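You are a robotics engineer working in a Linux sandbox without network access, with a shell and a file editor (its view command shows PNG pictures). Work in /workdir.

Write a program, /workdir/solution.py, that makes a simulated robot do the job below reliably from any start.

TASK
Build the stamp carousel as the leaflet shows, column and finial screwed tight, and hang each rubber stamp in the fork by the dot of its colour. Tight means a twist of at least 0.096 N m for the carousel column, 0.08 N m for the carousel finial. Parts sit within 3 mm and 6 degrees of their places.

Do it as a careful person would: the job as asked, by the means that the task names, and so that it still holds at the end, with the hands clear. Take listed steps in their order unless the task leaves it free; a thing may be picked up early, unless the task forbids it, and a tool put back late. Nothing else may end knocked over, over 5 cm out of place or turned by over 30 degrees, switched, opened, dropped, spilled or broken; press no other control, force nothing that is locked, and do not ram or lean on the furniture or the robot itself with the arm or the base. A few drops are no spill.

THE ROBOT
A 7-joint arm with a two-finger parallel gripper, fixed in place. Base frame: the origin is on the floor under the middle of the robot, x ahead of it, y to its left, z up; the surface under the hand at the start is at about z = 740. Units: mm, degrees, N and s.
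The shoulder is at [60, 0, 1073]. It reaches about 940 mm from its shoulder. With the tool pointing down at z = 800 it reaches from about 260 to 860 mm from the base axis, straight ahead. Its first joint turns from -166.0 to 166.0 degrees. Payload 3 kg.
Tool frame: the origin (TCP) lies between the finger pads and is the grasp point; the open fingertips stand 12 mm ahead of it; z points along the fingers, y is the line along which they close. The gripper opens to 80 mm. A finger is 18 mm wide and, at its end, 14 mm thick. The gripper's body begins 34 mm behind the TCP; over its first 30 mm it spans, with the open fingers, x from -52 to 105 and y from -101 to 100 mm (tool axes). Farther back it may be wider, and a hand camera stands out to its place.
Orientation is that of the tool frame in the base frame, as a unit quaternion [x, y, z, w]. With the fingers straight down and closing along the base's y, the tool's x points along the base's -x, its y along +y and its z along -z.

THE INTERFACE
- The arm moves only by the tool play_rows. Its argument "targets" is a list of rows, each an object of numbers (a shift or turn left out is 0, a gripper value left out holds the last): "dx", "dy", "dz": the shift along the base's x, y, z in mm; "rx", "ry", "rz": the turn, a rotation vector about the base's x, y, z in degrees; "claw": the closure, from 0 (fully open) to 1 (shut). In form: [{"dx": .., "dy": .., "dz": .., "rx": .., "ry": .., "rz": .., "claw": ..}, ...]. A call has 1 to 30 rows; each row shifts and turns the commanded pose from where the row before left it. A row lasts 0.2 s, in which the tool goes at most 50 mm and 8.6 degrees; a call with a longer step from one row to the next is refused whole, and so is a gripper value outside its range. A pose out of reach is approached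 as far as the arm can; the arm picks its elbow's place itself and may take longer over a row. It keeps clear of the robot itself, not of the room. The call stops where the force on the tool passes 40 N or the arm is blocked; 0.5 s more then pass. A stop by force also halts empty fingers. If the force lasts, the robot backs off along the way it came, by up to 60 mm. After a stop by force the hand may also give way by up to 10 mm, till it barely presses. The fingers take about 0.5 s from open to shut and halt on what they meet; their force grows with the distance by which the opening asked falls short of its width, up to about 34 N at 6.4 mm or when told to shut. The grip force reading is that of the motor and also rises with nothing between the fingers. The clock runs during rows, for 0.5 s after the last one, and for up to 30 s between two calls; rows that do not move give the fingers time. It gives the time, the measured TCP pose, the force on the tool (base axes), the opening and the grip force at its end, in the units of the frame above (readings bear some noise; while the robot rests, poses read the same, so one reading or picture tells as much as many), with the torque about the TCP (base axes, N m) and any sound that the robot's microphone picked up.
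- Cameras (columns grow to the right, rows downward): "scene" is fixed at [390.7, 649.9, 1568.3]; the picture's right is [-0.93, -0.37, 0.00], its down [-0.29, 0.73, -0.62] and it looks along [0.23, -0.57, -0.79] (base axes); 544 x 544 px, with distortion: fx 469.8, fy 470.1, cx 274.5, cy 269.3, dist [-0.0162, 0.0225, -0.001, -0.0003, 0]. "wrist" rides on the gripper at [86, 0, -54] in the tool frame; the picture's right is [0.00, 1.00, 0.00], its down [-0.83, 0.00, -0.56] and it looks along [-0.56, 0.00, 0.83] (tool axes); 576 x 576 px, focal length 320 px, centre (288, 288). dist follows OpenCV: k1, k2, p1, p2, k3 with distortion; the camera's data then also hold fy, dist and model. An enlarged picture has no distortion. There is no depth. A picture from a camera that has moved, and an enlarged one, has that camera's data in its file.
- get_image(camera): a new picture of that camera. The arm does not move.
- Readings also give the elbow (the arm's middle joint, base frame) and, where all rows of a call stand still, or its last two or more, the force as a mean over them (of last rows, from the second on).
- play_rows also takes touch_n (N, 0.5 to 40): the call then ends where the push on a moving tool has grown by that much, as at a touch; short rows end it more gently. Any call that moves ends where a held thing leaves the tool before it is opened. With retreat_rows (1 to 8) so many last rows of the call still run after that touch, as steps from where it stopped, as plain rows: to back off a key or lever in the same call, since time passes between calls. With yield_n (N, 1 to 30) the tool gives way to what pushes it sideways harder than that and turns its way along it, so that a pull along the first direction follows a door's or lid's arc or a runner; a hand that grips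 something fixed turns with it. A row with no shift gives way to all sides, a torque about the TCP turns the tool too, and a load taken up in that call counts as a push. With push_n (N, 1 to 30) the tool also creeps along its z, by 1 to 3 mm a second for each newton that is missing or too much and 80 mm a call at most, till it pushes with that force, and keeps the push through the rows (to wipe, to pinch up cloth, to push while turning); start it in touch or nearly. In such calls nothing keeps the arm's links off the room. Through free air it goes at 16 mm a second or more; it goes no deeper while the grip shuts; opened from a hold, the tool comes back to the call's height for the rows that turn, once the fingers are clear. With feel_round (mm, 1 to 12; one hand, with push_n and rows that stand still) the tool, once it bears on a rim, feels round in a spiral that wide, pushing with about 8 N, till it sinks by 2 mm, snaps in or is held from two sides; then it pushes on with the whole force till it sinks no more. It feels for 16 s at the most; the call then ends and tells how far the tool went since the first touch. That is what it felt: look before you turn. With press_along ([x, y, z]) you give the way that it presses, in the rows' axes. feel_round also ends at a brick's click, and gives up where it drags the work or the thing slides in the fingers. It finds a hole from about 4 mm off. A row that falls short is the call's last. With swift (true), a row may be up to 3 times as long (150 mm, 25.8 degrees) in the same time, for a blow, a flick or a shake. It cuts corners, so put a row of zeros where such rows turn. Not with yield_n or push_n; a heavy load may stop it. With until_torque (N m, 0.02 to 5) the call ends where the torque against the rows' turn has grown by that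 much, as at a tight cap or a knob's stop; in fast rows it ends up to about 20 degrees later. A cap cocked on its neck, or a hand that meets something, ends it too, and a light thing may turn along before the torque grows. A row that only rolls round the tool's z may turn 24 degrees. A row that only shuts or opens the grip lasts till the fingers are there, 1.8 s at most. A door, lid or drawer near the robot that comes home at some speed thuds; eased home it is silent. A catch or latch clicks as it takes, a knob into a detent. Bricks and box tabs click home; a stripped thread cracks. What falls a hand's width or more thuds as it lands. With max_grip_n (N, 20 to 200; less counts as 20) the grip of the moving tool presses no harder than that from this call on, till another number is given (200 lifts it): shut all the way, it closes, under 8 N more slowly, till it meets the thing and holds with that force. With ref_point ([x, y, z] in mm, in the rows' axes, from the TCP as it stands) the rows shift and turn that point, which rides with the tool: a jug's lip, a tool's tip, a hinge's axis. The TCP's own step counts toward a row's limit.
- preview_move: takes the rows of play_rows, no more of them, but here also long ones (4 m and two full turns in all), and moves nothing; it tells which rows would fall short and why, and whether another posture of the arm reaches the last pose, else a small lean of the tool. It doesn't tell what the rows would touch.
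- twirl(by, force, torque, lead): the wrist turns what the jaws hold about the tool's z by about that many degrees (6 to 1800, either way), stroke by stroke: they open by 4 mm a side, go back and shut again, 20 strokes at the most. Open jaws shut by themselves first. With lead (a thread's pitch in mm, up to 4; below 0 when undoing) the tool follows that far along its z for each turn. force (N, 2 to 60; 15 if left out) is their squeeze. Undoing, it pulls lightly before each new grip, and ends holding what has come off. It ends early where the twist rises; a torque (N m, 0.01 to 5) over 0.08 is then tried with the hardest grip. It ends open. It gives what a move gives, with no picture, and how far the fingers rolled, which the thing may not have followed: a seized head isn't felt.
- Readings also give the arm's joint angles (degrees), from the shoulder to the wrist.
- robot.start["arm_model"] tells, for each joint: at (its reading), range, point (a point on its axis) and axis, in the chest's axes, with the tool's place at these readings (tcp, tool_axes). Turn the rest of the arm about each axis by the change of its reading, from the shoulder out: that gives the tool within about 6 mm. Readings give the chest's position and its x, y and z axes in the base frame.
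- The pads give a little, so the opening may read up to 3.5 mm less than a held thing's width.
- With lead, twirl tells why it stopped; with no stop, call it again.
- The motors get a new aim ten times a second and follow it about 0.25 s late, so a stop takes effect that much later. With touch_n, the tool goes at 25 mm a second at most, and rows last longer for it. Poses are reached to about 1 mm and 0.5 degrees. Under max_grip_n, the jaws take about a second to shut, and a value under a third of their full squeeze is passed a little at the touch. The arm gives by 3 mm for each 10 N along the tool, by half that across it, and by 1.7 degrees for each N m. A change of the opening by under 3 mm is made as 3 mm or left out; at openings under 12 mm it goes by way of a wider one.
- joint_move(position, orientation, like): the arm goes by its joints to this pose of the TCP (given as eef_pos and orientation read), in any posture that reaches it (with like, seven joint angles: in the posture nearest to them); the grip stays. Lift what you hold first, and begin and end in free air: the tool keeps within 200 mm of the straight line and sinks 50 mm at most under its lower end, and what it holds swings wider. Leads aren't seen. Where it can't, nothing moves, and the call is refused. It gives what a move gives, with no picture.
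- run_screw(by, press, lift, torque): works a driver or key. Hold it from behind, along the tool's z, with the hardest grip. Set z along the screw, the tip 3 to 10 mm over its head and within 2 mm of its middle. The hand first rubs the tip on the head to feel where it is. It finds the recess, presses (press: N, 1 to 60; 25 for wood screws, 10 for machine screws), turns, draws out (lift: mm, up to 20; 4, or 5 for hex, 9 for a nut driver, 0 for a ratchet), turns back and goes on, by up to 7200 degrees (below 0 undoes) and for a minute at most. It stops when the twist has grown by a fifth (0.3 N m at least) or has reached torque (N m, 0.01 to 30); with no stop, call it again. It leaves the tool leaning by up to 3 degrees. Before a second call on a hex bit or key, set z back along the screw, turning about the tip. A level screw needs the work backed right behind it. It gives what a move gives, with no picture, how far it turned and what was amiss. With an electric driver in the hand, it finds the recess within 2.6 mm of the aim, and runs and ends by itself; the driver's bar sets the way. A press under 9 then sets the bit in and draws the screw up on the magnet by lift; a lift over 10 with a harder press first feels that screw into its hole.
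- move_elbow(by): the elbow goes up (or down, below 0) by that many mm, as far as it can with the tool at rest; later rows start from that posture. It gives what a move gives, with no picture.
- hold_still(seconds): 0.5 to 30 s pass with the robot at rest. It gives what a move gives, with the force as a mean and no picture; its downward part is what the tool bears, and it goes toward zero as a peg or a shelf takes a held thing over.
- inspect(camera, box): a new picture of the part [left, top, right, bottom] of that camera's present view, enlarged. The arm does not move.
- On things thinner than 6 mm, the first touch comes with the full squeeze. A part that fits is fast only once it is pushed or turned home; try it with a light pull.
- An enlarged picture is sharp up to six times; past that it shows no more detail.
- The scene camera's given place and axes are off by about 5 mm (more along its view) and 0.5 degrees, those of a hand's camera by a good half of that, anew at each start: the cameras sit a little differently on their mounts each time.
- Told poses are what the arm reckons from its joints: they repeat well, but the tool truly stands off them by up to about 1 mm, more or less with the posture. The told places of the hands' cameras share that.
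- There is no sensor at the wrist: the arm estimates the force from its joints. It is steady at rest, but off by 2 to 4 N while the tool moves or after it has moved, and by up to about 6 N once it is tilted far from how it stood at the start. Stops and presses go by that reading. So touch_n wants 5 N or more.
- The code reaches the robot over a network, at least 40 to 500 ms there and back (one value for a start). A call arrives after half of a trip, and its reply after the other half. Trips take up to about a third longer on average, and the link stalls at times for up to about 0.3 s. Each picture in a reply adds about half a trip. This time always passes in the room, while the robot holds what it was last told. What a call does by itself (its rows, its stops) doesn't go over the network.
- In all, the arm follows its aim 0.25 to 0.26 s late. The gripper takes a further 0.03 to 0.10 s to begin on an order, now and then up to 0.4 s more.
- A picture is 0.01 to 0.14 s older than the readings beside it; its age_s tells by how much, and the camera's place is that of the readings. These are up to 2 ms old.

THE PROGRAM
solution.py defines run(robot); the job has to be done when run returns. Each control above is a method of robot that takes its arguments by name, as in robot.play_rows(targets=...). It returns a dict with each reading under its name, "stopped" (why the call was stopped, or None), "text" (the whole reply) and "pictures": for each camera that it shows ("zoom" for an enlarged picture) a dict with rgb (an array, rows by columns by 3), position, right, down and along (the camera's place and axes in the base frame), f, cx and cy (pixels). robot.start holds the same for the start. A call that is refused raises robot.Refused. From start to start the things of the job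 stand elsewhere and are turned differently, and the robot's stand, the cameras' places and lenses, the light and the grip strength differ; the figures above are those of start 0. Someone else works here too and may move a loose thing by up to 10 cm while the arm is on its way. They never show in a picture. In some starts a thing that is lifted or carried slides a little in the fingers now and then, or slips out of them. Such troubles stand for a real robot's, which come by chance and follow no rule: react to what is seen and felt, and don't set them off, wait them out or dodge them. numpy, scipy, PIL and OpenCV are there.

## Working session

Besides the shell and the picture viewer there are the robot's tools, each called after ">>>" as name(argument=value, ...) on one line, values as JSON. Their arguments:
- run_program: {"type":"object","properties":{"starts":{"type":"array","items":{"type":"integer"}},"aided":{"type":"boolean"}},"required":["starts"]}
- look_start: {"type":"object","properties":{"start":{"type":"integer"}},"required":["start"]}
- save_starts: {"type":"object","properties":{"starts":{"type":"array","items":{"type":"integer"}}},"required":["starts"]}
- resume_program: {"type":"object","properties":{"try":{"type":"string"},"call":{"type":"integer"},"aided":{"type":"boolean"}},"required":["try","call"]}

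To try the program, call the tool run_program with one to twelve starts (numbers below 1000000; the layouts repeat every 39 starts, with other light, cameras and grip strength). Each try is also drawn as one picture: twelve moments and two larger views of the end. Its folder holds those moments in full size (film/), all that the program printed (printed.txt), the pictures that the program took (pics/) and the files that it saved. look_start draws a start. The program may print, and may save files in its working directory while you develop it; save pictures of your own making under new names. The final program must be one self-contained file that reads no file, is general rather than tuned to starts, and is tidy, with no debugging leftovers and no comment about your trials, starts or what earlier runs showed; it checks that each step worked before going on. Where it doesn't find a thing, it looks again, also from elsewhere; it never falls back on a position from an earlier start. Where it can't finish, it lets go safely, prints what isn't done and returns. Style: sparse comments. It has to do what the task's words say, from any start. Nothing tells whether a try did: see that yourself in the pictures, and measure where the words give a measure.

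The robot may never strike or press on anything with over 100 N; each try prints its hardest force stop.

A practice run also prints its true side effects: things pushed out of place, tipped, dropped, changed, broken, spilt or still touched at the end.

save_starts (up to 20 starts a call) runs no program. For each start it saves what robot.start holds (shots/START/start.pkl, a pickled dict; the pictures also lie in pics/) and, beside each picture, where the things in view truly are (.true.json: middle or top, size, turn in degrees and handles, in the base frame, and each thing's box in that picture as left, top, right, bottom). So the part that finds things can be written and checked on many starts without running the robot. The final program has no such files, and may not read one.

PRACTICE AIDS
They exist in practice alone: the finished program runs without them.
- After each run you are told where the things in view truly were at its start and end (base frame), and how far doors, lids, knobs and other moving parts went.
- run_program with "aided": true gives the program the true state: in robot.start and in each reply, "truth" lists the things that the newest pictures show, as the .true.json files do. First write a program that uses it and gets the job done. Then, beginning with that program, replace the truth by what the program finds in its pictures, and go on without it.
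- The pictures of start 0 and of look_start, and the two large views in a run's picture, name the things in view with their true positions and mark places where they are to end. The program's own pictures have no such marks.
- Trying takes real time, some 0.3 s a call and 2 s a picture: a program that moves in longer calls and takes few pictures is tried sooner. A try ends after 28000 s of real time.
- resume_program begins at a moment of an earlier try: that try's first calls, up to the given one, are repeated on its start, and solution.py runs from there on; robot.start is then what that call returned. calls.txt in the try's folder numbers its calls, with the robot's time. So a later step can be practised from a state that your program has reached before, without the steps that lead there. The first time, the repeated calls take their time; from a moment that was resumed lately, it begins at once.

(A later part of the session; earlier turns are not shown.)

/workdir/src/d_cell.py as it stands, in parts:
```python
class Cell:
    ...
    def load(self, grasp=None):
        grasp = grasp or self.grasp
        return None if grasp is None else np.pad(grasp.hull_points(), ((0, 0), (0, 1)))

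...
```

>>> resume_program(try="009_start1", call=66, aided=true)

```text
start 1: the program ran to its end; ended at 300 s after 130 calls; force stops 0; side effects: none; picture: runs/010_start1/film.png
truly, at the start (base frame, mm): carousel wheel middle [695.0, 525.0, 755.0], turned -124.0 degrees; brass collar middle [523.0, 349.0, 744.0], turned -147.0 degrees; red rubber stamp middle [573.0, -146.0, 776.0], turned 175.0 degrees; orange rubber stamp middle [740.0, -163.0, 776.0], turned -90.0 degrees; yellow rubber stamp middle [446.0, 8.0, 776.0], turned -162.0 degrees; green rubber stamp middle [549.0, -36.0, 776.0], turned -104.0 degrees; blue rubber stamp middle [682.0, -11.0, 776.0], turned -80.0 degrees; purple rubber stamp middle [660.0, -89.0, 776.0], turned -157.0 degrees; pink rubber stamp middle [411.0, -199.0, 776.0], turned 7.0 degrees; brown rubber stamp middle [544.0, -234.0, 776.0], turned -94.0 degrees; black rubber stamp middle [721.0, -233.0, 776.0], turned -93.0 degrees; white rubber stamp middle [483.0, -67.0, 776.0], turned -84.0 degrees; carousel column middle [500.0, 149.0, 757.0], turned 138.0 degrees; carousel finial middle [389.0, 142.0, 755.0], turned -132.0 degrees; carousel foot middle [610.0, 100.0, 761.0], turned -90.0 degrees
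truly, at the end (base frame, mm): carousel wheel middle [695.0, 525.0, 755.0], turned -124.0 degrees; brass collar middle [523.0, 349.0, 744.0], turned -147.0 degrees; red rubber stamp middle [573.0, -146.0, 776.0], turned 175.0 degrees; orange rubber stamp middle [740.0, -163.0, 776.0], turned -90.0 degrees; yellow rubber stamp middle [446.0, 8.0, 776.0], turned -162.0 degrees; green rubber stamp middle [549.0, -36.0, 776.0], turned -104.0 degrees; blue rubber stamp middle [682.0, -11.0, 776.0], turned -80.0 degrees; purple rubber stamp middle [660.0, -89.0, 776.0], turned -157.0 degrees; pink rubber stamp middle [411.0, -199.0, 776.0], turned 7.0 degrees; brown rubber stamp middle [544.0, -234.0, 776.0], turned -94.0 degrees; black rubber stamp middle [721.0, -233.0, 776.0], turned -93.0 degrees; white rubber stamp middle [483.0, -67.0, 776.0], turned -84.0 degrees; carousel column middle [608.0, 96.0, 843.0], turned 90.0 degrees; carousel finial middle [389.0, 142.0, 755.0], turned -132.0 degrees; carousel foot middle [608.0, 96.0, 761.0], turned 109.0 degrees; carousel leaflet middle [897.0, 115.0, 873.0], turned -79.0 degrees
3.0)]
turn 3 4 [609.3, 99.4, 893.0] F [2.5, -1.6, -3.0] T [0.09, -0.15, -0.06] w 9.6 34.5 q7 34.7 None [([612.0, 97.0, 761.0], -164.0), ([611.0, 97.0, 844.0], 177.0)]
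    [([612.0, 97.0, 761.0], -164.0), ([611.0, 97.0, 844.0], 177.0)]
turn 3 5 [609.4, 100.1, 893.1] F [0.9, -0.2, -2.4] T [0.31, -0.02, -0.03] w 9.6 33.4 q7 43.5 None [([611.0, 98.0, 761.0], -174.0), ([611.0, 98.0, 844.0], 167.0)]
    [([611.0, 98.0, 761.0], -174.0), ([611.0, 98.0, 844.0], 167.0)]
turn 3 6 [609.1, 100.0, 893.2] F [0.0, -1.0, -3.3] T [0.11, -0.1, 0.05] w 9.6 33.7 q7 52.6 None [([610.0, 97.0, 761.0], 177.0), ([610.0, 97.0, 844.0], 158.0)]
    [([610.0, 97.0, 761.0], 177.0), ([610.0, 97.0, 844.0], 158.0)]
turn 3 7 [609.3, 99.7, 893.1] F [2.9, -1.2, -3.9] T [0.02, 0.11, 0.03] w 9.6 33.9 q7 61.6 None [([610.0, 97.0, 761.0], 167.0), ([610.0, 97.0, 844.0], 148.0)]
    [([610.0, 97.0, 761.0], 167.0), ([610.0, 97.0, 844.0], 148.0)]
turn 3 8 [609.1, 99.7, 893.1] F [0.6, -2.0, -2.9] T [0.08, -0.07, 0.02] w 9.6 34.2 q7 71.0 None [([610.0, 97.0, 761.0], 157.0), ([610.0, 97.0, 844.0], 138.0)]
    [([610.0, 97.0, 761.0], 157.0), ([610.0, 97.0, 844.0], 138.0)]
turn 3 9 [609.3, 100.2, 893.1] F [1.7, -0.6, -1.9] T [-0.03, 0.11, 0.05] w 9.8 34.1 q7 80.1 None [([609.0, 97.0, 761.0], 148.0), ([609.0, 97.0, 844.0], 129.0)]
    [([609.0, 97.0, 761.0], 148.0), ([609.0, 97.0, 844.0], 129.0)]
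turn 3 10 [608.9, 99.9, 893.1] F [-3.2, -1.4, -2.8] T [0.18, -0.17, -0.11] w 9.8 33.8 q7 88.7 None [([608.0, 97.0, 761.0], 138.0), ([608.0, 97.0, 844.0], 119.0)]
    [([608.0, 97.0, 761.0], 138.0), ([608.0, 97.0, 844.0], 119.0)]
turn 3 11 [609.4, 99.7, 893.1] F [1.2, -0.9, -4.1] T [0.03, 0.01, 0.14] w 9.8 33.6 q7 97.4 None [([608.0, 97.0, 761.0], 128.0), ([608.0, 97.0, 844.0], 109.0)]
    [([608.0, 97.0, 761.0], 128.0), ([608.0, 97.0, 844.0], 109.0)]
turn 3 12 [609.8, 99.7, 893.1] F [-0.2, -1.4, -3.0] T [-0.02, -0.23, 0.03] w 9.8 34.0 q7 106.4 None [([608.0, 97.0, 761.0], 119.0), ([608.0, 97.0, 844.0], 100.0)]
    [([608.0, 97.0, 761.0], 119.0), ([608.0, 97.0, 844.0], 100.0)]
turn 3 13 [609.4, 98.6, 893.2] F [2.4, -3.5, -2.9] T [0.03, 0.02, -0.12] w 9.8 33.5 q7 114.1 None [([608.0, 96.0, 761.0], 109.0), ([607.0, 96.0, 844.0], 90.0)]
    [([608.0, 96.0, 761.0], 109.0), ([607.0, 96.0, 844.0], 90.0)]
open [609.0, 99.9, 894.1] F [1.6, -1.9, 0.8] T [0.16, -0.05, 0.03] w 19.7 0.0 q7 114.3 None [([608.0, 96.0, 761.0], 109.0), ([608.0, 96.0, 843.0], 90.0)]
    [([608.0, 96.0, 761.0], 109.0), ([608.0, 96.0, 843.0], 90.0)]
```

```bash
cd /workdir && grep -v '^    ' runs/010_start1/printed.txt | cut -c1-230
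```

```text
start [608.6, 100.5, 894.2] F [1.3, -0.4, 0.2] T [-0.01, 0.13, -0.09] w 17.9 0.0 q7 118.8 None [([609.0, 101.0, 761.0], -91.0), ([609.0, 101.0, 844.0], 131.0)]
[([609.0, 101.0, 761.0], -91.0), ([609.0, 101.0, 844.0], 131.0)] ['stopped', 'text', 'taken', 'truth', 'pictures']
back [609.2, 99.7, 893.6] F [0.8, -2.0, -0.2] T [0.22, -0.03, 0.05] w 17.9 0.1 q7 -8.1 None [([609.0, 101.0, 761.0], -91.0), ([609.0, 101.0, 844.0], 131.0)]
shut [608.6, 100.1, 893.3] F [-0.7, -3.1, 0.3] T [0.27, -0.02, -0.02] w 9.9 34.2 q7 -8.1 None [([609.0, 100.0, 761.0], -91.0), ([609.0, 100.0, 844.0], 131.0)]
turn 0 0 [608.6, 100.2, 893.2] F [-1.4, -3.3, 0.3] T [0.27, -0.23, -0.03] w 9.9 34.2 q7 1.1 None [([609.0, 100.0, 761.0], -91.0), ([609.0, 100.0, 844.0], 121.0)]
turn 0 1 [608.6, 100.3, 893.2] F [-2.3, -0.6, -0.2] T [0.09, -0.17, -0.04] w 9.9 34.3 q7 10.2 None [([609.0, 100.0, 761.0], -91.0), ([609.0, 100.0, 844.0], 111.0)]
turn 0 2 [608.7, 100.5, 893.2] F [-1.6, 0.6, 0.2] T [0.0, -0.04, -0.11] w 9.9 34.1 q7 19.5 None [([609.0, 100.0, 761.0], -91.0), ([609.0, 100.0, 844.0], 101.0)]
turn 0 3 [608.8, 100.8, 893.3] F [-1.5, -0.3, 0.7] T [0.2, 0.01, -0.21] w 9.9 34.2 q7 27.9 None [([609.0, 100.0, 761.0], -92.0), ([609.0, 100.0, 844.0], 91.0)]
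turn 0 4 [608.8, 100.8, 893.3] F [-0.2, 1.7, 2.1] T [0.15, -0.12, -0.04] w 9.9 34.5 q7 37.0 None [([609.0, 100.0, 761.0], -92.0), ([609.0, 100.0, 844.0], 81.0)]
turn 0 5 [609.1, 100.3, 893.0] F [0.5, -1.2, -2.0] T [0.08, -0.23, -0.18] w 9.9 33.7 q7 46.6 None [([609.0, 100.0, 761.0], -91.0), ([610.0, 99.0, 844.0], 71.0)]
turn 0 6 [609.3, 100.4, 893.0] F [1.6, -1.6, -3.1] T [0.13, -0.1, -0.12] w 9.9 34.3 q7 55.8 None [([609.0, 100.0, 761.0], -91.0), ([609.0, 99.0, 844.0], 61.0)]
turn 0 7 [609.2, 100.3, 893.1] F [-0.7, -1.1, -3.3] T [0.36, 0.04, -0.14] w 9.9 33.7 q7 65.0 None [([609.0, 99.0, 761.0], -92.0), ([609.0, 99.0, 844.0], 50.0)]
turn 0 8 [609.3, 99.5, 893.2] F [1.4, -1.3, -4.8] T [0.17, -0.04, 0.12] w 9.9 34.1 q7 74.4 None [([609.0, 99.0, 761.0], -94.0), ([609.0, 99.0, 844.0], 40.0)]
turn 0 9 [609.4, 99.4, 893.2] F [1.8, -2.6, -2.8] T [0.15, -0.09, -0.12] w 9.9 34.0 q7 83.4 None [([609.0, 99.0, 761.0], -94.0), ([609.0, 99.0, 844.0], 30.0)]
turn 0 10 [609.2, 99.5, 893.2] F [2.4, -2.3, -2.9] T [0.1, -0.02, -0.14] w 9.9 34.0 q7 92.2 None [([609.0, 98.0, 761.0], -94.0), ([609.0, 99.0, 844.0], 21.0)]
turn 0 11 [609.0, 100.4, 892.8] F [1.5, -1.4, -2.6] T [0.14, -0.03, -0.04] w 9.9 33.7 q7 101.0 None [([609.0, 99.0, 761.0], -96.0), ([609.0, 99.0, 844.0], 10.0)]
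turn 0 12 [609.1, 100.3, 892.8] F [1.3, -0.7, -1.8] T [0.09, 0.01, -0.12] w 9.9 33.6 q7 109.9 None [([609.0, 99.0, 761.0], -96.0), ([609.0, 99.0, 844.0], 0.0)]
turn 0 13 [608.9, 100.3, 892.7] F [1.4, -1.4, -3.7] T [0.2, -0.06, -0.07] w 9.9 34.1 q7 116.8 None [([608.0, 99.0, 761.0], -96.0), ([608.0, 99.0, 844.0], -9.0)]
open [608.9, 99.3, 893.8] F [1.1, -1.4, -0.1] T [0.02, -0.02, -0.04] w 20.0 0.1 q7 117.3 None [([608.0, 99.0, 761.0], -96.0), ([608.0, 99.0, 844.0], -10.0)]
back [608.7, 99.5, 894.2] F [0.7, -0.7, 0.2] T [0.06, -0.08, -0.04] w 20.0 0.1 q7 -9.2 None [([608.0, 99.0, 761.0], -96.0), ([608.0, 99.0, 844.0], -10.0)]
shut [608.8, 99.4, 894.1] F [1.1, -1.7, -0.3] T [0.15, -0.04, -0.03] w 9.9 33.6 q7 -9.1 None [([608.0, 99.0, 761.0], -96.0), ([608.0, 99.0, 844.0], -10.0)]
turn 1 0 [608.8, 99.3, 894.1] F [1.2, -1.6, 0.7] T [0.19, 0.0, -0.1] w 9.9 33.2 q7 0.1 None [([608.0, 99.0, 761.0], -96.0), ([608.0, 99.0, 844.0], -20.0)]
turn 1 1 [608.9, 99.3, 894.1] F [-1.1, -3.1, 1.8] T [0.02, 0.01, -0.06] w 9.9 33.6 q7 9.5 None [([608.0, 99.0, 761.0], -96.0), ([608.0, 99.0, 844.0], -30.0)]
turn 1 2 [608.8, 99.3, 894.1] F [-2.5, -4.7, -0.9] T [0.2, -0.12, -0.06] w 9.9 34.2 q7 17.7 None [([608.0, 99.0, 761.0], -96.0), ([608.0, 99.0, 844.0], -40.0)]
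turn 1 3 [608.8, 99.3, 894.0] F [-2.0, -4.1, 1.1] T [0.16, -0.08, -0.18] w 9.9 33.5 q7 27.1 None [([608.0, 99.0, 761.0], -96.0), ([608.0, 99.0, 844.0], -50.0)]
turn 1 4 [608.8, 99.2, 894.0] F [-3.8, -3.5, 2.3] T [0.21, -0.2, -0.06] w 9.9 33.8 q7 36.3 None [([608.0, 99.0, 761.0], -96.0), ([608.0, 99.0, 844.0], -60.0)]
turn 1 5 [608.7, 99.2, 894.0] F [-2.0, -3.4, 1.6] T [0.06, 0.13, -0.1] w 9.9 34.1 q7 45.5 None [([608.0, 99.0, 761.0], -96.0), ([608.0, 99.0, 844.0], -70.0)]
turn 1 6 [608.7, 99.2, 893.9] F [-3.9, -3.0, 0.7] T [-0.01, -0.34, 0.1] w 9.9 33.5 q7 54.6 None [([608.0, 99.0, 761.0], -96.0), ([608.0, 99.0, 844.0], -80.0)]
turn 1 7 [608.9, 100.5, 894.1] F [-0.5, -1.6, 1.1] T [0.23, -0.15, 0.13] w 9.9 33.7 q7 63.9 None [([609.0, 101.0, 761.0], -97.0), ([609.0, 101.0, 844.0], -90.0)]
turn 1 8 [608.8, 100.5, 894.1] F [1.1, 0.0, 0.1] T [0.01, -0.04, 0.05] w 9.9 34.1 q7 73.2 None [([609.0, 101.0, 761.0], -97.0), ([609.0, 101.0, 844.0], -100.0)]
turn 1 9 [608.8, 100.5, 894.0] F [0.8, -1.4, 0.0] T [0.14, -0.08, 0.08] w 9.9 34.1 q7 81.1 None [([609.0, 101.0, 761.0], -97.0), ([609.0, 101.0, 844.0], -109.0)]
turn 1 10 [608.8, 100.5, 894.0] F [-0.3, -1.1, -0.2] T [0.25, -0.15, 0.12] w 9.9 34.0 q7 90.0 None [([609.0, 101.0, 761.0], -98.0), ([609.0, 101.0, 843.0], -117.0)]
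turn 1 11 [608.4, 99.9, 893.8] F [0.0, -2.1, 0.4] T [0.02, -0.06, -0.03] w 9.8 33.6 q7 99.2 None [([609.0, 101.0, 761.0], -98.0), ([609.0, 101.0, 843.0], -117.0)]
turn 1 12 [608.6, 101.0, 893.9] F [-1.4, -0.4, -0.1] T [0.14, -0.1, 0.21] w 9.6 34.0 q7 108.3 None [([609.0, 102.0, 761.0], -100.0), ([609.0, 102.0, 843.0], -119.0)]
turn 1 13 [609.3, 100.1, 894.0] F [2.7, -1.3, 2.2] T [0.07, 0.12, 0.17] w 9.8 33.7 q7 115.6 None [([611.0, 101.0, 761.0], -103.0), ([611.0, 101.0, 843.0], -122.0)]
open [609.3, 100.2, 894.0] F [2.7, -1.7, 2.3] T [0.15, 0.12, -0.11] w 19.8 0.0 q7 116.1 None [([611.0, 101.0, 761.0], -103.0), ([611.0, 101.0, 843.0], -122.0)]
back [608.9, 99.9, 894.2] F [1.0, -1.8, -1.3] T [0.08, -0.04, -0.09] w 19.8 0.1 q7 -9.3 None [([611.0, 101.0, 761.0], -103.0), ([611.0, 101.0, 843.0], -122.0)]
shut [608.6, 100.1, 893.6] F [-1.0, -1.3, -0.4] T [0.21, -0.12, -0.04] w 9.9 34.5 q7 -9.4 None [([611.0, 100.0, 761.0], -103.0), ([611.0, 100.0, 844.0], -122.0)]
turn 2 0 [609.4, 100.5, 893.7] F [2.0, -0.6, 1.0] T [0.14, -0.2, 0.21] w 9.9 33.5 q7 -0.8 None [([611.0, 100.0, 761.0], -103.0), ([611.0, 100.0, 843.0], -122.0)]
turn 2 1 [609.4, 100.5, 893.7] F [2.5, -0.5, 0.3] T [0.09, 0.09, -0.05] w 9.8 34.3 q7 7.9 None [([611.0, 100.0, 761.0], -104.0), ([610.0, 100.0, 843.0], -123.0)]
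turn 2 2 [609.8, 100.1, 893.8] F [1.3, -1.6, 1.3] T [0.23, -0.17, 0.29] w 9.8 33.6 q7 16.6 None [([610.0, 100.0, 761.0], -104.0), ([610.0, 100.0, 843.0], -123.0)]
turn 2 3 [609.1, 99.2, 893.8] F [2.1, -1.3, -0.1] T [0.3, -0.06, 0.09] w 9.9 34.1 q7 26.0 None [([609.0, 99.0, 761.0], -106.0), ([609.0, 99.0, 843.0], -125.0)]
turn 2 4 [608.8, 99.2, 893.8] F [-0.6, -3.3, -0.4] T [0.11, -0.16, 0.09] w 9.9 34.5 q7 35.2 None [([609.0, 99.0, 761.0], -107.0), ([609.0, 99.0, 843.0], -126.0)]
turn 2 5 [608.4, 99.5, 894.0] F [-2.2, -3.8, 0.4] T [0.12, -0.19, -0.06] w 9.8 33.8 q7 44.9 None [([608.0, 100.0, 761.0], -108.0), ([608.0, 100.0, 843.0], -127.0)]
turn 2 6 [609.1, 101.3, 893.8] F [0.9, -0.1, -0.1] T [0.37, -0.22, 0.28] w 9.4 34.4 q7 53.7 None [([609.0, 102.0, 761.0], -113.0), ([609.0, 102.0, 843.0], -132.0)]
turn 2 7 [609.0, 99.9, 893.9] F [2.2, -2.3, 0.9] T [0.2, -0.07, 0.1] w 9.9 34.4 q7 62.7 None [([609.0, 101.0, 761.0], -114.0), ([609.0, 101.0, 843.0], -133.0)]
turn 2 8 [608.9, 99.4, 893.9] F [1.7, -1.5, 0.5] T [0.02, 0.12, 0.09] w 9.9 34.3 q7 71.1 None [([609.0, 101.0, 761.0], -115.0), ([609.0, 101.0, 843.0], -134.0)]
turn 2 9 [608.5, 99.6, 893.9] F [0.0, -2.2, 0.7] T [-0.14, -0.19, 0.05] w 9.8 34.1 q7 80.5 None [([608.0, 102.0, 761.0], -115.0), ([609.0, 102.0, 843.0], -134.0)]
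turn 2 10 [608.4, 101.6, 894.0] F [0.1, 1.0, 2.3] T [0.21, -0.21, 0.06] w 9.4 33.8 q7 89.5 None [([609.0, 104.0, 761.0], -118.0), ([609.0, 104.0, 844.0], -137.0)]
turn 2 11 [609.7, 101.2, 893.9] F [2.4, 0.7, 0.1] T [0.14, -0.26, 0.08] w 9.8 34.1 q7 98.6 None [([611.0, 104.0, 761.0], -121.0), ([611.0, 104.0, 843.0], -140.0)]
turn 2 12 [609.0, 100.3, 893.8] F [1.6, -0.1, -1.2] T [0.01, 0.03, 0.07] w 9.9 34.1 q7 107.5 None [([611.0, 104.0, 761.0], -122.0), ([611.0, 104.0, 843.0], -141.0)]
turn 2 13 [608.6, 100.8, 893.8] F [-1.1, 0.2, 1.0] T [0.17, -0.51, -0.17] w 9.6 33.6 q7 115.5 None [([612.0, 104.0, 761.0], -123.0), ([612.0, 104.0, 844.0], -142.0)]
open [609.0, 100.0, 893.9] F [0.1, -1.8, -0.4] T [0.09, -0.07, -0.19] w 19.5 0.1 q7 115.2 None [([612.0, 104.0, 761.0], -123.0), ([612.0, 104.0, 843.0], -142.0)]
back [608.7, 99.9, 893.6] F [0.2, -2.2, -0.8] T [0.33, -0.1, 0.0] w 19.5 0.0 q7 -10.3 None [([612.0, 104.0, 761.0], -123.0), ([612.0, 104.0, 843.0], -142.0)]
shut [608.8, 100.5, 892.7] F [-1.9, 1.1, -1.6] T [0.03, -0.04, 0.15] w 9.8 33.8 q7 -10.3 None [([612.0, 101.0, 761.0], -122.0), ([612.0, 101.0, 844.0], -141.0)]
turn 3 0 [609.1, 100.3, 892.8] F [1.2, -0.1, -3.5] T [0.08, -0.02, 0.09] w 9.6 34.2 q7 -1.6 None [([612.0, 100.0, 761.0], -128.0), ([612.0, 100.0, 844.0], -146.0)]
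turn 3 1 [609.6, 100.0, 892.8] F [1.0, -1.8, -3.0] T [0.13, -0.21, -0.03] w 9.4 33.8 q7 7.6 None [([612.0, 99.0, 761.0], -135.0), ([612.0, 99.0, 844.0], -154.0)]
turn 3 2 [609.3, 99.5, 892.8] F [1.3, -1.4, -2.7] T [0.01, 0.05, 0.07] w 9.4 33.4 q7 16.9 None [([612.0, 98.0, 761.0], -145.0), ([612.0, 98.0, 844.0], -164.0)]
turn 3 3 [609.5, 99.8, 892.8] F [1.2, -1.0, -3.7] T [0.14, -0.15, 0.16] w 9.6 34.2 q7 25.9 None [([612.0, 98.0, 761.0], -154.0), ([612.0, 98.0, 844.0], -173.0)]
turn 3 4 [609.3, 99.4, 893.0] F [2.5, -1.6, -3.0] T [0.09, -0.15, -0.06] w 9.6 34.5 q7 34.7 None [([612.0, 97.0, 761.0], -164.0), ([611.0, 97.0, 844.0], 177.0)]
turn 3 5 [609.4, 100.1, 893.1] F [0.9, -0.2, -2.4] T [0.31, -0.02, -0.03] w 9.6 33.4 q7 43.5 None [([611.0, 98.0, 761.0], -174.0), ([611.0, 98.0, 844.0], 167.0)]
turn 3 6 [609.1, 100.0, 893.2] F [0.0, -1.0, -3.3] T [0.11, -0.1, 0.05] w 9.6 33.7 q7 52.6 None [([610.0, 97.0, 761.0], 177.0), ([610.0, 97.0, 844.0], 158.0)]
turn 3 7 [609.3, 99.7, 893.1] F [2.9, -1.2, -3.9] T [0.02, 0.11, 0.03] w 9.6 33.9 q7 61.6 None [([610.0, 97.0, 761.0], 167.0), ([610.0, 97.0, 844.0], 148.0)]
turn 3 8 [609.1, 99.7, 893.1] F [0.6, -2.0, -2.9] T [0.08, -0.07, 0.02] w 9.6 34.2 q7 71.0 None [([610.0, 97.0, 761.0], 157.0), ([610.0, 97.0, 844.0], 138.0)]
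turn 3 9 [609.3, 100.2, 893.1] F [1.7, -0.6, -1.9] T [-0.03, 0.11, 0.05] w 9.8 34.1 q7 80.1 None [([609.0, 97.0, 761.0], 148.0), ([609.0, 97.0, 844.0], 129.0)]
turn 3 10 [608.9, 99.9, 893.1] F [-3.2, -1.4, -2.8] T [0.18, -0.17, -0.11] w 9.8 33.8 q7 88.7 None [([608.0, 97.0, 761.0], 138.0), ([608.0, 97.0, 844.0], 119.0)]
turn 3 11 [609.4, 99.7, 893.1] F [1.2, -0.9, -4.1] T [0.03, 0.01, 0.14] w 9.8 33.6 q7 97.4 None [([608.0, 97.0, 761.0], 128.0), ([608.0, 97.0, 844.0], 109.0)]
turn 3 12 [609.8, 99.7, 893.1] F [-0.2, -1.4, -3.0] T [-0.02, -0.23, 0.03] w 9.8 34.0 q7 106.4 None [([608.0, 97.0, 761.0], 119.0), ([608.0, 97.0, 844.0], 100.0)]
turn 3 13 [609.4, 98.6, 893.2] F [2.4, -3.5, -2.9] T [0.03, 0.02, -0.12] w 9.8 33.5 q7 114.1 None [([608.0, 96.0, 761.0], 109.0), ([607.0, 96.0, 844.0], 90.0)]
open [609.0, 99.9, 894.1] F [1.6, -1.9, 0.8] T [0.16, -0.05, 0.03] w 19.7 0.0 q7 114.3 None [([608.0, 96.0, 761.0], 109.0), ([608.0, 96.0, 843.0], 90.0)]
```

```bash
cd /workdir && cat > solution.py <<'E'
import numpy as np
def run(robot):
    def tr(r):
        d={t['name']:t for t in r.get('truth',[])}
        return [(d[n]['centre'],d[n]['yaw']) for n in ('carousel foot','carousel column') if n in d]
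    def say(tag,r): print(tag,r['time_s'],r['eef_pos'],'F',r['wrist_force'],'T',r['wrist_torque'],'w',r['width'],r['finger_force'],'q7',r['joint angles'][6],r['stopped'],r.get('fingers rolled'),r.get('strokes'),r.get('sound'),tr(robot.get_image(camera='wrist')))
    r=robot.twirl(by=1800,force=15,torque=0.06,lead=1.25); say('twirl',r)
    for th in (0.1,0.13,0.16,0.2,0.25,0.3):
        q7=r['joint angles'][6]
        r=robot.play_rows(targets=[{'rz':(q7-20)/7}]*7); say('back',r)
        r=robot.play_rows(targets=[{'claw':1}],max_grip_n=200); say('shut',r)
        r=robot.play_rows(targets=[{}]*4,push_n=10); say('press',r)
        r=robot.play_rows(targets=[{'rz':-2}]*20,push_n=10,until_torque=th); say('turn %.2f'%th,r)
        if th==0.1: print(r['text'])
        T=[robot.hold_still(seconds=0.5)['wrist_torque'][2] for i in range(12)]; print(T,np.mean(T))
        r=robot.play_rows(targets=[{'claw':0.75}]); say('open',r)
        T=[robot.hold_still(seconds=0.5)['wrist_torque'][2] for i in range(12)]; print(T,np.mean(T))
        r=robot.play_rows(targets=[{'dz':893-r['eef_pos'][2]}])
E
```

```text
(no output)
```

>>> resume_program(try="009_start1", call=66, aided=true)

```text
start 1: the program ran to its end; ended at 453 s after 212 calls; force stops 0; side effects: none; picture: runs/011_start1/film.png
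truly, at the start (base frame, mm): carousel wheel middle [695.0, 525.0, 755.0], turned -124.0 degrees; brass collar middle [523.0, 349.0, 744.0], turned -147.0 degrees; red rubber stamp middle [573.0, -146.0, 776.0], turned 175.0 degrees; orange rubber stamp middle [740.0, -163.0, 776.0], turned -90.0 degrees; yellow rubber stamp middle [446.0, 8.0, 776.0], turned -162.0 degrees; green rubber stamp middle [549.0, -36.0, 776.0], turned -104.0 degrees; blue rubber stamp middle [682.0, -11.0, 776.0], turned -80.0 degrees; purple rubber stamp middle [660.0, -89.0, 776.0], turned -157.0 degrees; pink rubber stamp middle [411.0, -199.0, 776.0], turned 7.0 degrees; brown rubber stamp middle [544.0, -234.0, 776.0], turned -94.0 degrees; black rubber stamp middle [721.0, -233.0, 776.0], turned -93.0 degrees; white rubber stamp middle [483.0, -67.0, 776.0], turned -84.0 degrees; carousel column middle [500.0, 149.0, 757.0], turned 138.0 degrees; carousel finial middle [389.0, 142.0, 755.0], turned -132.0 degrees; carousel foot middle [610.0, 100.0, 761.0], turned -90.0 degrees
truly, at the end (base frame, mm): carousel wheel middle [695.0, 525.0, 755.0], turned -124.0 degrees; brass collar middle [523.0, 349.0, 744.0], turned -147.0 degrees; red rubber stamp middle [573.0, -146.0, 776.0], turned 175.0 degrees; orange rubber stamp middle [740.0, -163.0, 776.0], turned -90.0 degrees; yellow rubber stamp middle [446.0, 8.0, 776.0], turned -162.0 degrees; green rubber stamp middle [549.0, -36.0, 776.0], turned -104.0 degrees; blue rubber stamp middle [682.0, -11.0, 776.0], turned -80.0 degrees; purple rubber stamp middle [660.0, -89.0, 776.0], turned -157.0 degrees; pink rubber stamp middle [411.0, -199.0, 776.0], turned 7.0 degrees; brown rubber stamp middle [544.0, -234.0, 776.0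], turned -94.0 degrees; black rubber stamp middle [721.0, -233.0, 776.0], turned -93.0 degrees; white rubber stamp middle [483.0, -67.0, 776.0], turned -84.0 degrees; carousel column middle [609.0, 101.0, 843.0], turned -110.0 degrees; carousel finial middle [389.0, 142.0, 755.0], turned -132.0 degrees; carousel foot middle [609.0, 101.0, 761.0], turned -91.0 degrees; carousel leaflet middle [897.0, 115.0, 873.0], turned -79.0 degrees
20.0 0.1 q7 21.9 None None None None [([609.0, 101.0, 761.0], -91.0), ([609.0, 101.0, 844.0], -104.0)]
[-0.01, -0.01, -0.01, -0.01, -0.01, -0.01, -0.01, -0.01, -0.01, -0.01, -0.01, 0.0] -0.009166666666666665
back 370.5 [609.4, 101.2, 892.7] F [1.5, -2.1, 0.4] T [0.1, -0.05, 0.2] w 20.0 0.0 q7 20.4 None None None None [([609.0, 101.0, 761.0], -91.0), ([609.0, 101.0, 844.0], -104.0)]
shut 371.9 [609.3, 101.1, 892.7] F [1.0, -2.7, 0.5] T [0.08, -0.06, 0.18] w 9.9 33.9 q7 20.4 None None None None [([609.0, 101.0, 761.0], -91.0), ([609.0, 101.0, 844.0], -104.0)]
press 373.7 [609.5, 101.1, 892.7] F [-2.4, -3.2, 9.3] T [0.07, 0.03, 0.17] w 9.9 34.1 q7 20.3 None None None None [([609.0, 101.0, 761.0], -91.0), ([609.0, 101.0, 844.0], -104.0)]
turn 0.25 379.5 [609.9, 99.9, 892.2] F [-2.3, -5.6, 8.8] T [0.04, 0.03, 0.11] w 9.9 34.0 q7 58.8 None None None None [([609.0, 101.0, 761.0], -91.0), ([609.0, 101.0, 843.0], -110.0)]
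[-0.01, -0.05, -0.06, -0.07, -0.08, -0.08, -0.08, -0.08, -0.08, -0.08, -0.08, -0.08] -0.06916666666666665
open 395.5 [609.8, 99.8, 892.0] F [1.1, -2.6, -0.6] T [0.1, 0.05, -0.15] w 20.0 0.0 q7 59.1 None None None None [([609.0, 101.0, 761.0], -91.0), ([609.0, 101.0, 843.0], -110.0)]
[-0.16, -0.15, -0.14, -0.15, -0.15, -0.15, -0.15, -0.15, -0.15, -0.15, -0.14, -0.14] -0.14833333333333334
back 413.1 [609.9, 101.4, 889.5] F [0.2, -1.9, 1.0] T [0.12, -0.15, 0.0] w 20.0 0.1 q7 21.4 None None None None [([609.0, 101.0, 761.0], -91.0), ([609.0, 101.0, 843.0], -110.0)]
shut 414.5 [609.6, 101.1, 889.0] F [-0.2, -1.4, 1.5] T [0.04, -0.04, -0.03] w 9.9 34.1 q7 21.6 None None None None [([609.0, 101.0, 761.0], -91.0), ([609.0, 101.0, 843.0], -110.0)]
press 416.3 [609.7, 101.1, 889.0] F [-3.0, -1.9, 9.9] T [0.04, 0.04, -0.01] w 9.9 33.9 q7 21.5 None None None None [([609.0, 101.0, 761.0], -91.0), ([609.0, 101.0, 843.0], -110.0)]
turn 0.30 421.4 [610.1, 100.4, 888.8] F [-0.3, -1.4, 0.9] T [0.04, -0.06, -0.05] w 9.6 33.6 q7 43.8 stopped in row 13: the torque grew by the amount asked; the commanded pose is now the measured one None None None [([609.0, 101.0, 761.0], -91.0), ([609.0, 101.0, 843.0], -110.0)]
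[0.0, 0.02, 0.04, 0.04, 0.04, 0.04, 0.05, 0.05, 0.05, 0.05, 0.05, 0.05] 0.04
open 437.1 [610.1, 100.3, 888.8] F [0.1, -1.3, 0.4] T [0.06, -0.08, -0.05] w 19.5 0.0 q7 43.6 None None None None [([609.0, 101.0, 761.0], -91.0), ([609.0, 101.0, 843.0], -110.0)]
[-0.05, -0.05, -0.05, -0.05, -0.04, -0.05, -0.05, -0.05, -0.05, -0.05, -0.04, -0.05] -0.04833333333333334
```

```bash
cd /workdir && cat runs/011_start1/printed.txt | cut -c1-260
```

```text
twirl 216.1 [608.9, 100.4, 893.1] F [1.3, -1.0, 1.6] T [0.11, -0.07, -0.06] w 17.9 0.0 q7 -61.2 the twist at the wrist rose to the torque asked for 199.0 6 None [([609.0, 101.0, 761.0], -91.0), ([609.0, 101.0, 844.0], -99.0)]
back 218.5 [609.1, 99.9, 892.9] F [1.8, -2.0, -0.6] T [0.16, -0.01, -0.11] w 17.9 0.1 q7 18.5 None None None None [([609.0, 101.0, 761.0], -91.0), ([609.0, 101.0, 844.0], -99.0)]
shut 219.9 [609.1, 101.0, 892.7] F [0.9, 0.3, 0.5] T [0.16, -0.23, -0.06] w 9.9 34.2 q7 18.3 None None None None [([609.0, 101.0, 761.0], -91.0), ([609.0, 101.0, 844.0], -99.0)]
press 221.7 [609.2, 101.1, 892.7] F [-2.6, -1.2, 9.1] T [0.15, -0.15, -0.07] w 9.9 34.0 q7 18.3 None None None None [([609.0, 101.0, 761.0], -91.0), ([609.0, 101.0, 844.0], -99.0)]
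turn 0.10 223.0 [609.1, 101.0, 892.7] F [2.1, 0.6, 0.7] T [0.05, 0.24, -0.21] w 9.9 33.9 q7 18.9 stopped in row 2: the torque grew by the amount asked; the commanded pose is now the measured one None None None [([609.0, 101.0, 761.0], -91.0), ([609.0, 101.0, 8
time_s: 223.0
eef_pos: [609.1, 101.0, 892.7]
orientation: [0.121, 0.993, -0.001, 0.012]
wrist_force: [2.1, 0.6, 0.7]
wrist_torque: [0.05, 0.24, -0.21]
width: 9.9
finger_force: 33.9
joint angles: [29.3, 17.1, -18.6, 126.4, 8.1, 36.3, 18.9]
elbow: [219.0, 58.8, 1352.1]
joints allow a turn about the tool's z of: [130.0, -240.0]
chest position: [-0.0, 0.2, 1072.8]
chest axes: [[1.0, 0.0, 0.0], [0.0, 1.0, 0.0], [0.0, 0.0, 1.0]]
stopped in row 2: the torque grew by the amount asked; the commanded pose is now the measured one
[-0.15, -0.13, -0.13, -0.13, -0.13, -0.12, -0.13, -0.12, -0.13, -0.12, -0.12, -0.13] -0.12833333333333333
open 238.8 [609.1, 101.2, 892.8] F [2.4, -0.5, 0.9] T [0.09, 0.22, -0.11] w 20.0 0.1 q7 18.8 None None None None [([609.0, 101.0, 761.0], -91.0), ([609.0, 101.0, 844.0], -100.0)]
[-0.1, -0.1, -0.1, -0.1, -0.1, -0.1, -0.11, -0.1, -0.1, -0.1, -0.1, -0.1] -0.10083333333333334
back 256.5 [609.1, 101.2, 892.8] F [1.2, -0.2, 1.3] T [0.04, -0.05, -0.14] w 20.0 0.1 q7 19.8 None None None None [([609.0, 101.0, 761.0], -91.0), ([609.0, 101.0, 844.0], -100.0)]
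shut 257.9 [609.1, 101.2, 892.8] F [1.2, -0.5, 1.0] T [0.06, -0.05, -0.15] w 9.9 34.3 q7 19.8 None None None None [([609.0, 101.0, 761.0], -91.0), ([609.0, 101.0, 844.0], -100.0)]
press 259.7 [609.2, 101.2, 892.7] F [-1.7, -1.1, 9.7] T [0.03, 0.03, -0.17] w 9.9 34.2 q7 19.8 None None None None [([609.0, 101.0, 761.0], -91.0), ([609.0, 101.0, 844.0], -100.0)]
turn 0.13 261.0 [609.1, 101.1, 892.7] F [2.1, -0.9, -0.3] T [0.07, 0.0, -0.21] w 9.9 34.5 q7 20.8 stopped in row 2: the torque grew by the amount asked; the commanded pose is now the measured one None None None [([609.0, 101.0, 761.0], -91.0), ([609.0, 101.0, 
[-0.15, -0.14, -0.13, -0.13, -0.13, -0.13, -0.13, -0.12, -0.13, -0.13, -0.13, -0.13] -0.13166666666666663
open 276.8 [609.2, 101.2, 892.8] F [2.2, -1.6, -0.7] T [0.12, 0.11, -0.13] w 19.8 0.0 q7 20.5 None None None None [([609.0, 101.0, 761.0], -91.0), ([609.0, 101.0, 844.0], -101.0)]
[-0.12, -0.13, -0.12, -0.12, -0.12, -0.12, -0.13, -0.13, -0.12, -0.13, -0.13, -0.13] -0.12499999999999996
back 294.4 [609.3, 101.2, 892.8] F [2.7, -1.4, -0.9] T [0.13, 0.19, -0.13] w 19.8 0.1 q7 20.0 None None None None [([609.0, 101.0, 761.0], -91.0), ([609.0, 101.0, 844.0], -101.0)]
shut 295.8 [609.2, 101.1, 892.7] F [2.7, -1.5, -1.0] T [0.12, 0.2, -0.14] w 9.9 34.1 q7 20.0 None None None None [([609.0, 101.0, 761.0], -91.0), ([609.0, 101.0, 844.0], -101.0)]
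press 297.6 [609.4, 101.2, 892.7] F [-1.4, -2.4, 9.9] T [0.1, 0.3, -0.15] w 9.9 34.1 q7 20.0 None None None None [([609.0, 101.0, 761.0], -91.0), ([609.0, 101.0, 844.0], -101.0)]
turn 0.16 299.0 [609.3, 101.1, 892.7] F [0.6, -1.1, 0.6] T [0.13, -0.09, -0.12] w 9.9 33.7 q7 21.6 stopped in row 3: the torque grew by the amount asked; the commanded pose is now the measured one None None None [([609.0, 101.0, 761.0], -91.0), ([609.0, 101.0,
[-0.09, -0.07, -0.06, -0.06, -0.06, -0.06, -0.06, -0.06, -0.06, -0.05, -0.06, -0.05] -0.06166666666666668
open 314.7 [609.4, 101.1, 892.8] F [0.8, -1.4, 0.2] T [0.18, -0.13, -0.03] w 20.0 0.1 q7 21.4 None None None None [([609.0, 101.0, 761.0], -91.0), ([609.0, 101.0, 844.0], -102.0)]
[-0.03, -0.03, -0.03, -0.03, -0.03, -0.03, -0.03, -0.03, -0.04, -0.03, -0.03, -0.04] -0.03166666666666666
back 332.4 [609.4, 101.2, 892.8] F [1.2, -0.4, 0.6] T [0.1, 0.05, -0.11] w 20.0 0.0 q7 20.0 None None None None [([609.0, 101.0, 761.0], -91.0), ([609.0, 101.0, 844.0], -102.0)]
shut 333.7 [609.3, 101.1, 892.7] F [0.9, -1.0, 0.5] T [0.1, 0.07, -0.12] w 9.9 34.0 q7 20.0 None None None None [([609.0, 101.0, 761.0], -91.0), ([609.0, 101.0, 844.0], -102.0)]
press 335.5 [609.4, 101.1, 892.7] F [-2.2, -1.6, 8.8] T [0.08, 0.13, -0.13] w 9.9 33.5 q7 19.9 None None None None [([609.0, 101.0, 761.0], -91.0), ([609.0, 101.0, 844.0], -102.0)]
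turn 0.20 337.1 [609.3, 101.0, 892.7] F [0.4, -0.8, 0.7] T [0.09, -0.06, -0.12] w 9.9 33.6 q7 22.0 stopped in row 3: the torque grew by the amount asked; the commanded pose is now the measured one None None None [([609.0, 101.0, 761.0], -91.0), ([609.0, 101.0,
[-0.07, -0.04, -0.03, -0.02, -0.02, -0.02, -0.02, -0.02, -0.01, -0.02, -0.02, -0.02] -0.025833333333333344
open 352.9 [609.4, 101.1, 892.7] F [0.9, -1.2, 0.3] T [0.14, -0.09, -0.01] w 20.0 0.1 q7 21.9 None None None None [([609.0, 101.0, 761.0], -91.0), ([609.0, 101.0, 844.0], -104.0)]
[-0.01, -0.01, -0.01, -0.01, -0.01, -0.01, -0.01, -0.01, -0.01, -0.01, -0.01, 0.0] -0.009166666666666665
back 370.5 [609.4, 101.2, 892.7] F [1.5, -2.1, 0.4] T [0.1, -0.05, 0.2] w 20.0 0.0 q7 20.4 None None None None [([609.0, 101.0, 761.0], -91.0), ([609.0, 101.0, 844.0], -104.0)]
shut 371.9 [609.3, 101.1, 892.7] F [1.0, -2.7, 0.5] T [0.08, -0.06, 0.18] w 9.9 33.9 q7 20.4 None None None None [([609.0, 101.0, 761.0], -91.0), ([609.0, 101.0, 844.0], -104.0)]
press 373.7 [609.5, 101.1, 892.7] F [-2.4, -3.2, 9.3] T [0.07, 0.03, 0.17] w 9.9 34.1 q7 20.3 None None None None [([609.0, 101.0, 761.0], -91.0), ([609.0, 101.0, 844.0], -104.0)]
turn 0.25 379.5 [609.9, 99.9, 892.2] F [-2.3, -5.6, 8.8] T [0.04, 0.03, 0.11] w 9.9 34.0 q7 58.8 None None None None [([609.0, 101.0, 761.0], -91.0), ([609.0, 101.0, 843.0], -110.0)]
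[-0.01, -0.05, -0.06, -0.07, -0.08, -0.08, -0.08, -0.08, -0.08, -0.08, -0.08, -0.08] -0.06916666666666665
open 395.5 [609.8, 99.8, 892.0] F [1.1, -2.6, -0.6] T [0.1, 0.05, -0.15] w 20.0 0.0 q7 59.1 None None None None [([609.0, 101.0, 761.0], -91.0), ([609.0, 101.0, 843.0], -110.0)]
[-0.16, -0.15, -0.14, -0.15, -0.15, -0.15, -0.15, -0.15, -0.15, -0.15, -0.14, -0.14] -0.14833333333333334
back 413.1 [609.9, 101.4, 889.5] F [0.2, -1.9, 1.0] T [0.12, -0.15, 0.0] w 20.0 0.1 q7 21.4 None None None None [([609.0, 101.0, 761.0], -91.0), ([609.0, 101.0, 843.0], -110.0)]
shut 414.5 [609.6, 101.1, 889.0] F [-0.2, -1.4, 1.5] T [0.04, -0.04, -0.03] w 9.9 34.1 q7 21.6 None None None None [([609.0, 101.0, 761.0], -91.0), ([609.0, 101.0, 843.0], -110.0)]
press 416.3 [609.7, 101.1, 889.0] F [-3.0, -1.9, 9.9] T [0.04, 0.04, -0.01] w 9.9 33.9 q7 21.5 None None None None [([609.0, 101.0, 761.0], -91.0), ([609.0, 101.0, 843.0], -110.0)]
turn 0.30 421.4 [610.1, 100.4, 888.8] F [-0.3, -1.4, 0.9] T [0.04, -0.06, -0.05] w 9.6 33.6 q7 43.8 stopped in row 13: the torque grew by the amount asked; the commanded pose is now the measured one None None None [([609.0, 101.0, 761.0], -91.0), ([609.0, 101.
[0.0, 0.02, 0.04, 0.04, 0.04, 0.04, 0.05, 0.05, 0.05, 0.05, 0.05, 0.05] 0.04
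open 437.1 [610.1, 100.3, 888.8] F [0.1, -1.3, 0.4] T [0.06, -0.08, -0.05] w 19.5 0.0 q7 43.6 None None None None [([609.0, 101.0, 761.0], -91.0), ([609.0, 101.0, 843.0], -110.0)]
[-0.05, -0.05, -0.05, -0.05, -0.04, -0.05, -0.05, -0.05, -0.05, -0.05, -0.04, -0.05] -0.04833333333333334
```

```bash
cd /workdir
cat dev/t_det.py; python3 - <<'E'
import pickle
log,truth,start=pickle.load(open('/workdir/runs/007_start1/log.pkl','rb'))
print([t for t,_ in log]); print(start['arm_model']['range'])
E
ls runs/006_start0/pics | head -80
```

```text
import pickle,time,sys
for f in ('a_base','c_vision'): exec(open(f'../src/{f}.py').read())
np.set_printoptions(precision=2,suppress=True,linewidth=200)
for s in map(int,sys.argv[1:]):
    log,T,st=pickle.load(open(f'../runs/007_start{s}/log.pkl','rb')); t0=time.time()
    cam=Camera(); views=[View(p,cam,80) for t,p in log if t=='survey']; cam.balance(views)
    ch=Chart(views,740,(-200,-750),(1050,1050)); top=ch.top(); found=[]; o=''
    for part in [Part(k) for k in ('leaflet','wheel','foot','column')]+[Part('stamp',c) for c in PAINTS]+[Part('finial'),Part('collar')]:
        g=ch.find(part,found,top)
        t=[t for n,t in T.items() if part.kind in n and (part.colour or '') in n]
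        if g is None: o+=f' {part.name} MISSING;'; continue
        found.append(g); e=norm((g.middle-t[0]['centre'])[:2]) if t else -1
        o+=f" {part.name[:6]} {e:.0f} {np.array(agreement(g,views,found[:-1]))}"+(f" {wrap(2*(bearing(g.R[:,0])-t[0]['yaw']))/2:.0f}" if part.kind=='stamp' else '')+';'
    dz=adjust([(g,views) for g in found if g.upright and g.kind!='leaflet'],[5,5,0,0,0,10],[3,2,2,1,1,1],others=found,camera=cam)
    print(s,o,cam.mount,round(dz,2),round(time.time()-t0,1))
['survey', 'survey', 'survey', 'survey', 'wheel wide', 'wheel', 'wheel wide', 'wheel', 'wheel wide', 'wheel', 'wheel wide', 'wheel', 'brass collar wide', 'brass collar', 'brass collar wide', 'brass collar', 'carousel finial wide', 'carousel finial', 'carousel finial wide', 'carousel finial', 'carousel column wide', 'carousel column', 'carousel column wide', 'carousel column', 'black rubber stamp wide', 'black rubber stamp', 'black rubber stamp wide', 'black rubber stamp', 'white rubber stamp wide', 'white rubber stamp', 'white rubber stamp wide', 'white rubber stamp', 'brown rubber stamp wide', 'brown rubber stamp', 'brown rubber stamp wide', 'brown rubber stamp', 'carousel foot wide', 'carousel foot', 'carousel foot wide', 'carousel foot']
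[[-164.0, 164.0], [-99.0, 99.0], [-164.0, 164.0], [6.0, 174.0], [-164.0, 164.0], [-33.0, 179.0], [-209.0, 119.0]]
000_scene.json
000_scene.png
000_wrist.json
000_wrist.png
005_zoom.json
005_zoom.png
007_zoom.json
007_zoom.png
010_zoom.json
010_zoom.png
042_wrist.json
042_wrist.png
044_wrist.json
044_wrist.png
046_wrist.json
046_wrist.png
048_wrist.json
048_wrist.png
```

```bash
cd /workdir && python3 - <<'E'
import pickle,numpy as np,cv2
ims=[]
for s in (1,4,9,20,28,37):
    log,truth,start=pickle.load(open(f'/workdir/runs/007_start{s}/log.pkl','rb'))
    for t,p in log:
        if t.endswith('rubber stamp'):
            im=cv2.resize(np.array(p['rgb']),(220,220),interpolation=cv2.INTER_AREA)
            im=np.clip(im*(110/im.mean()),0,255).astype(np.uint8)
            ims.append(im)
print(len(ims))
while len(ims)%6: ims.append(ims[0]*0)
M=np.vstack([np.hstack(ims[i:i+6]) for i in range(0,len(ims),6)])
cv2.imwrite('/tmp/m.png',M[...,::-1])
E
```

```text
36
```

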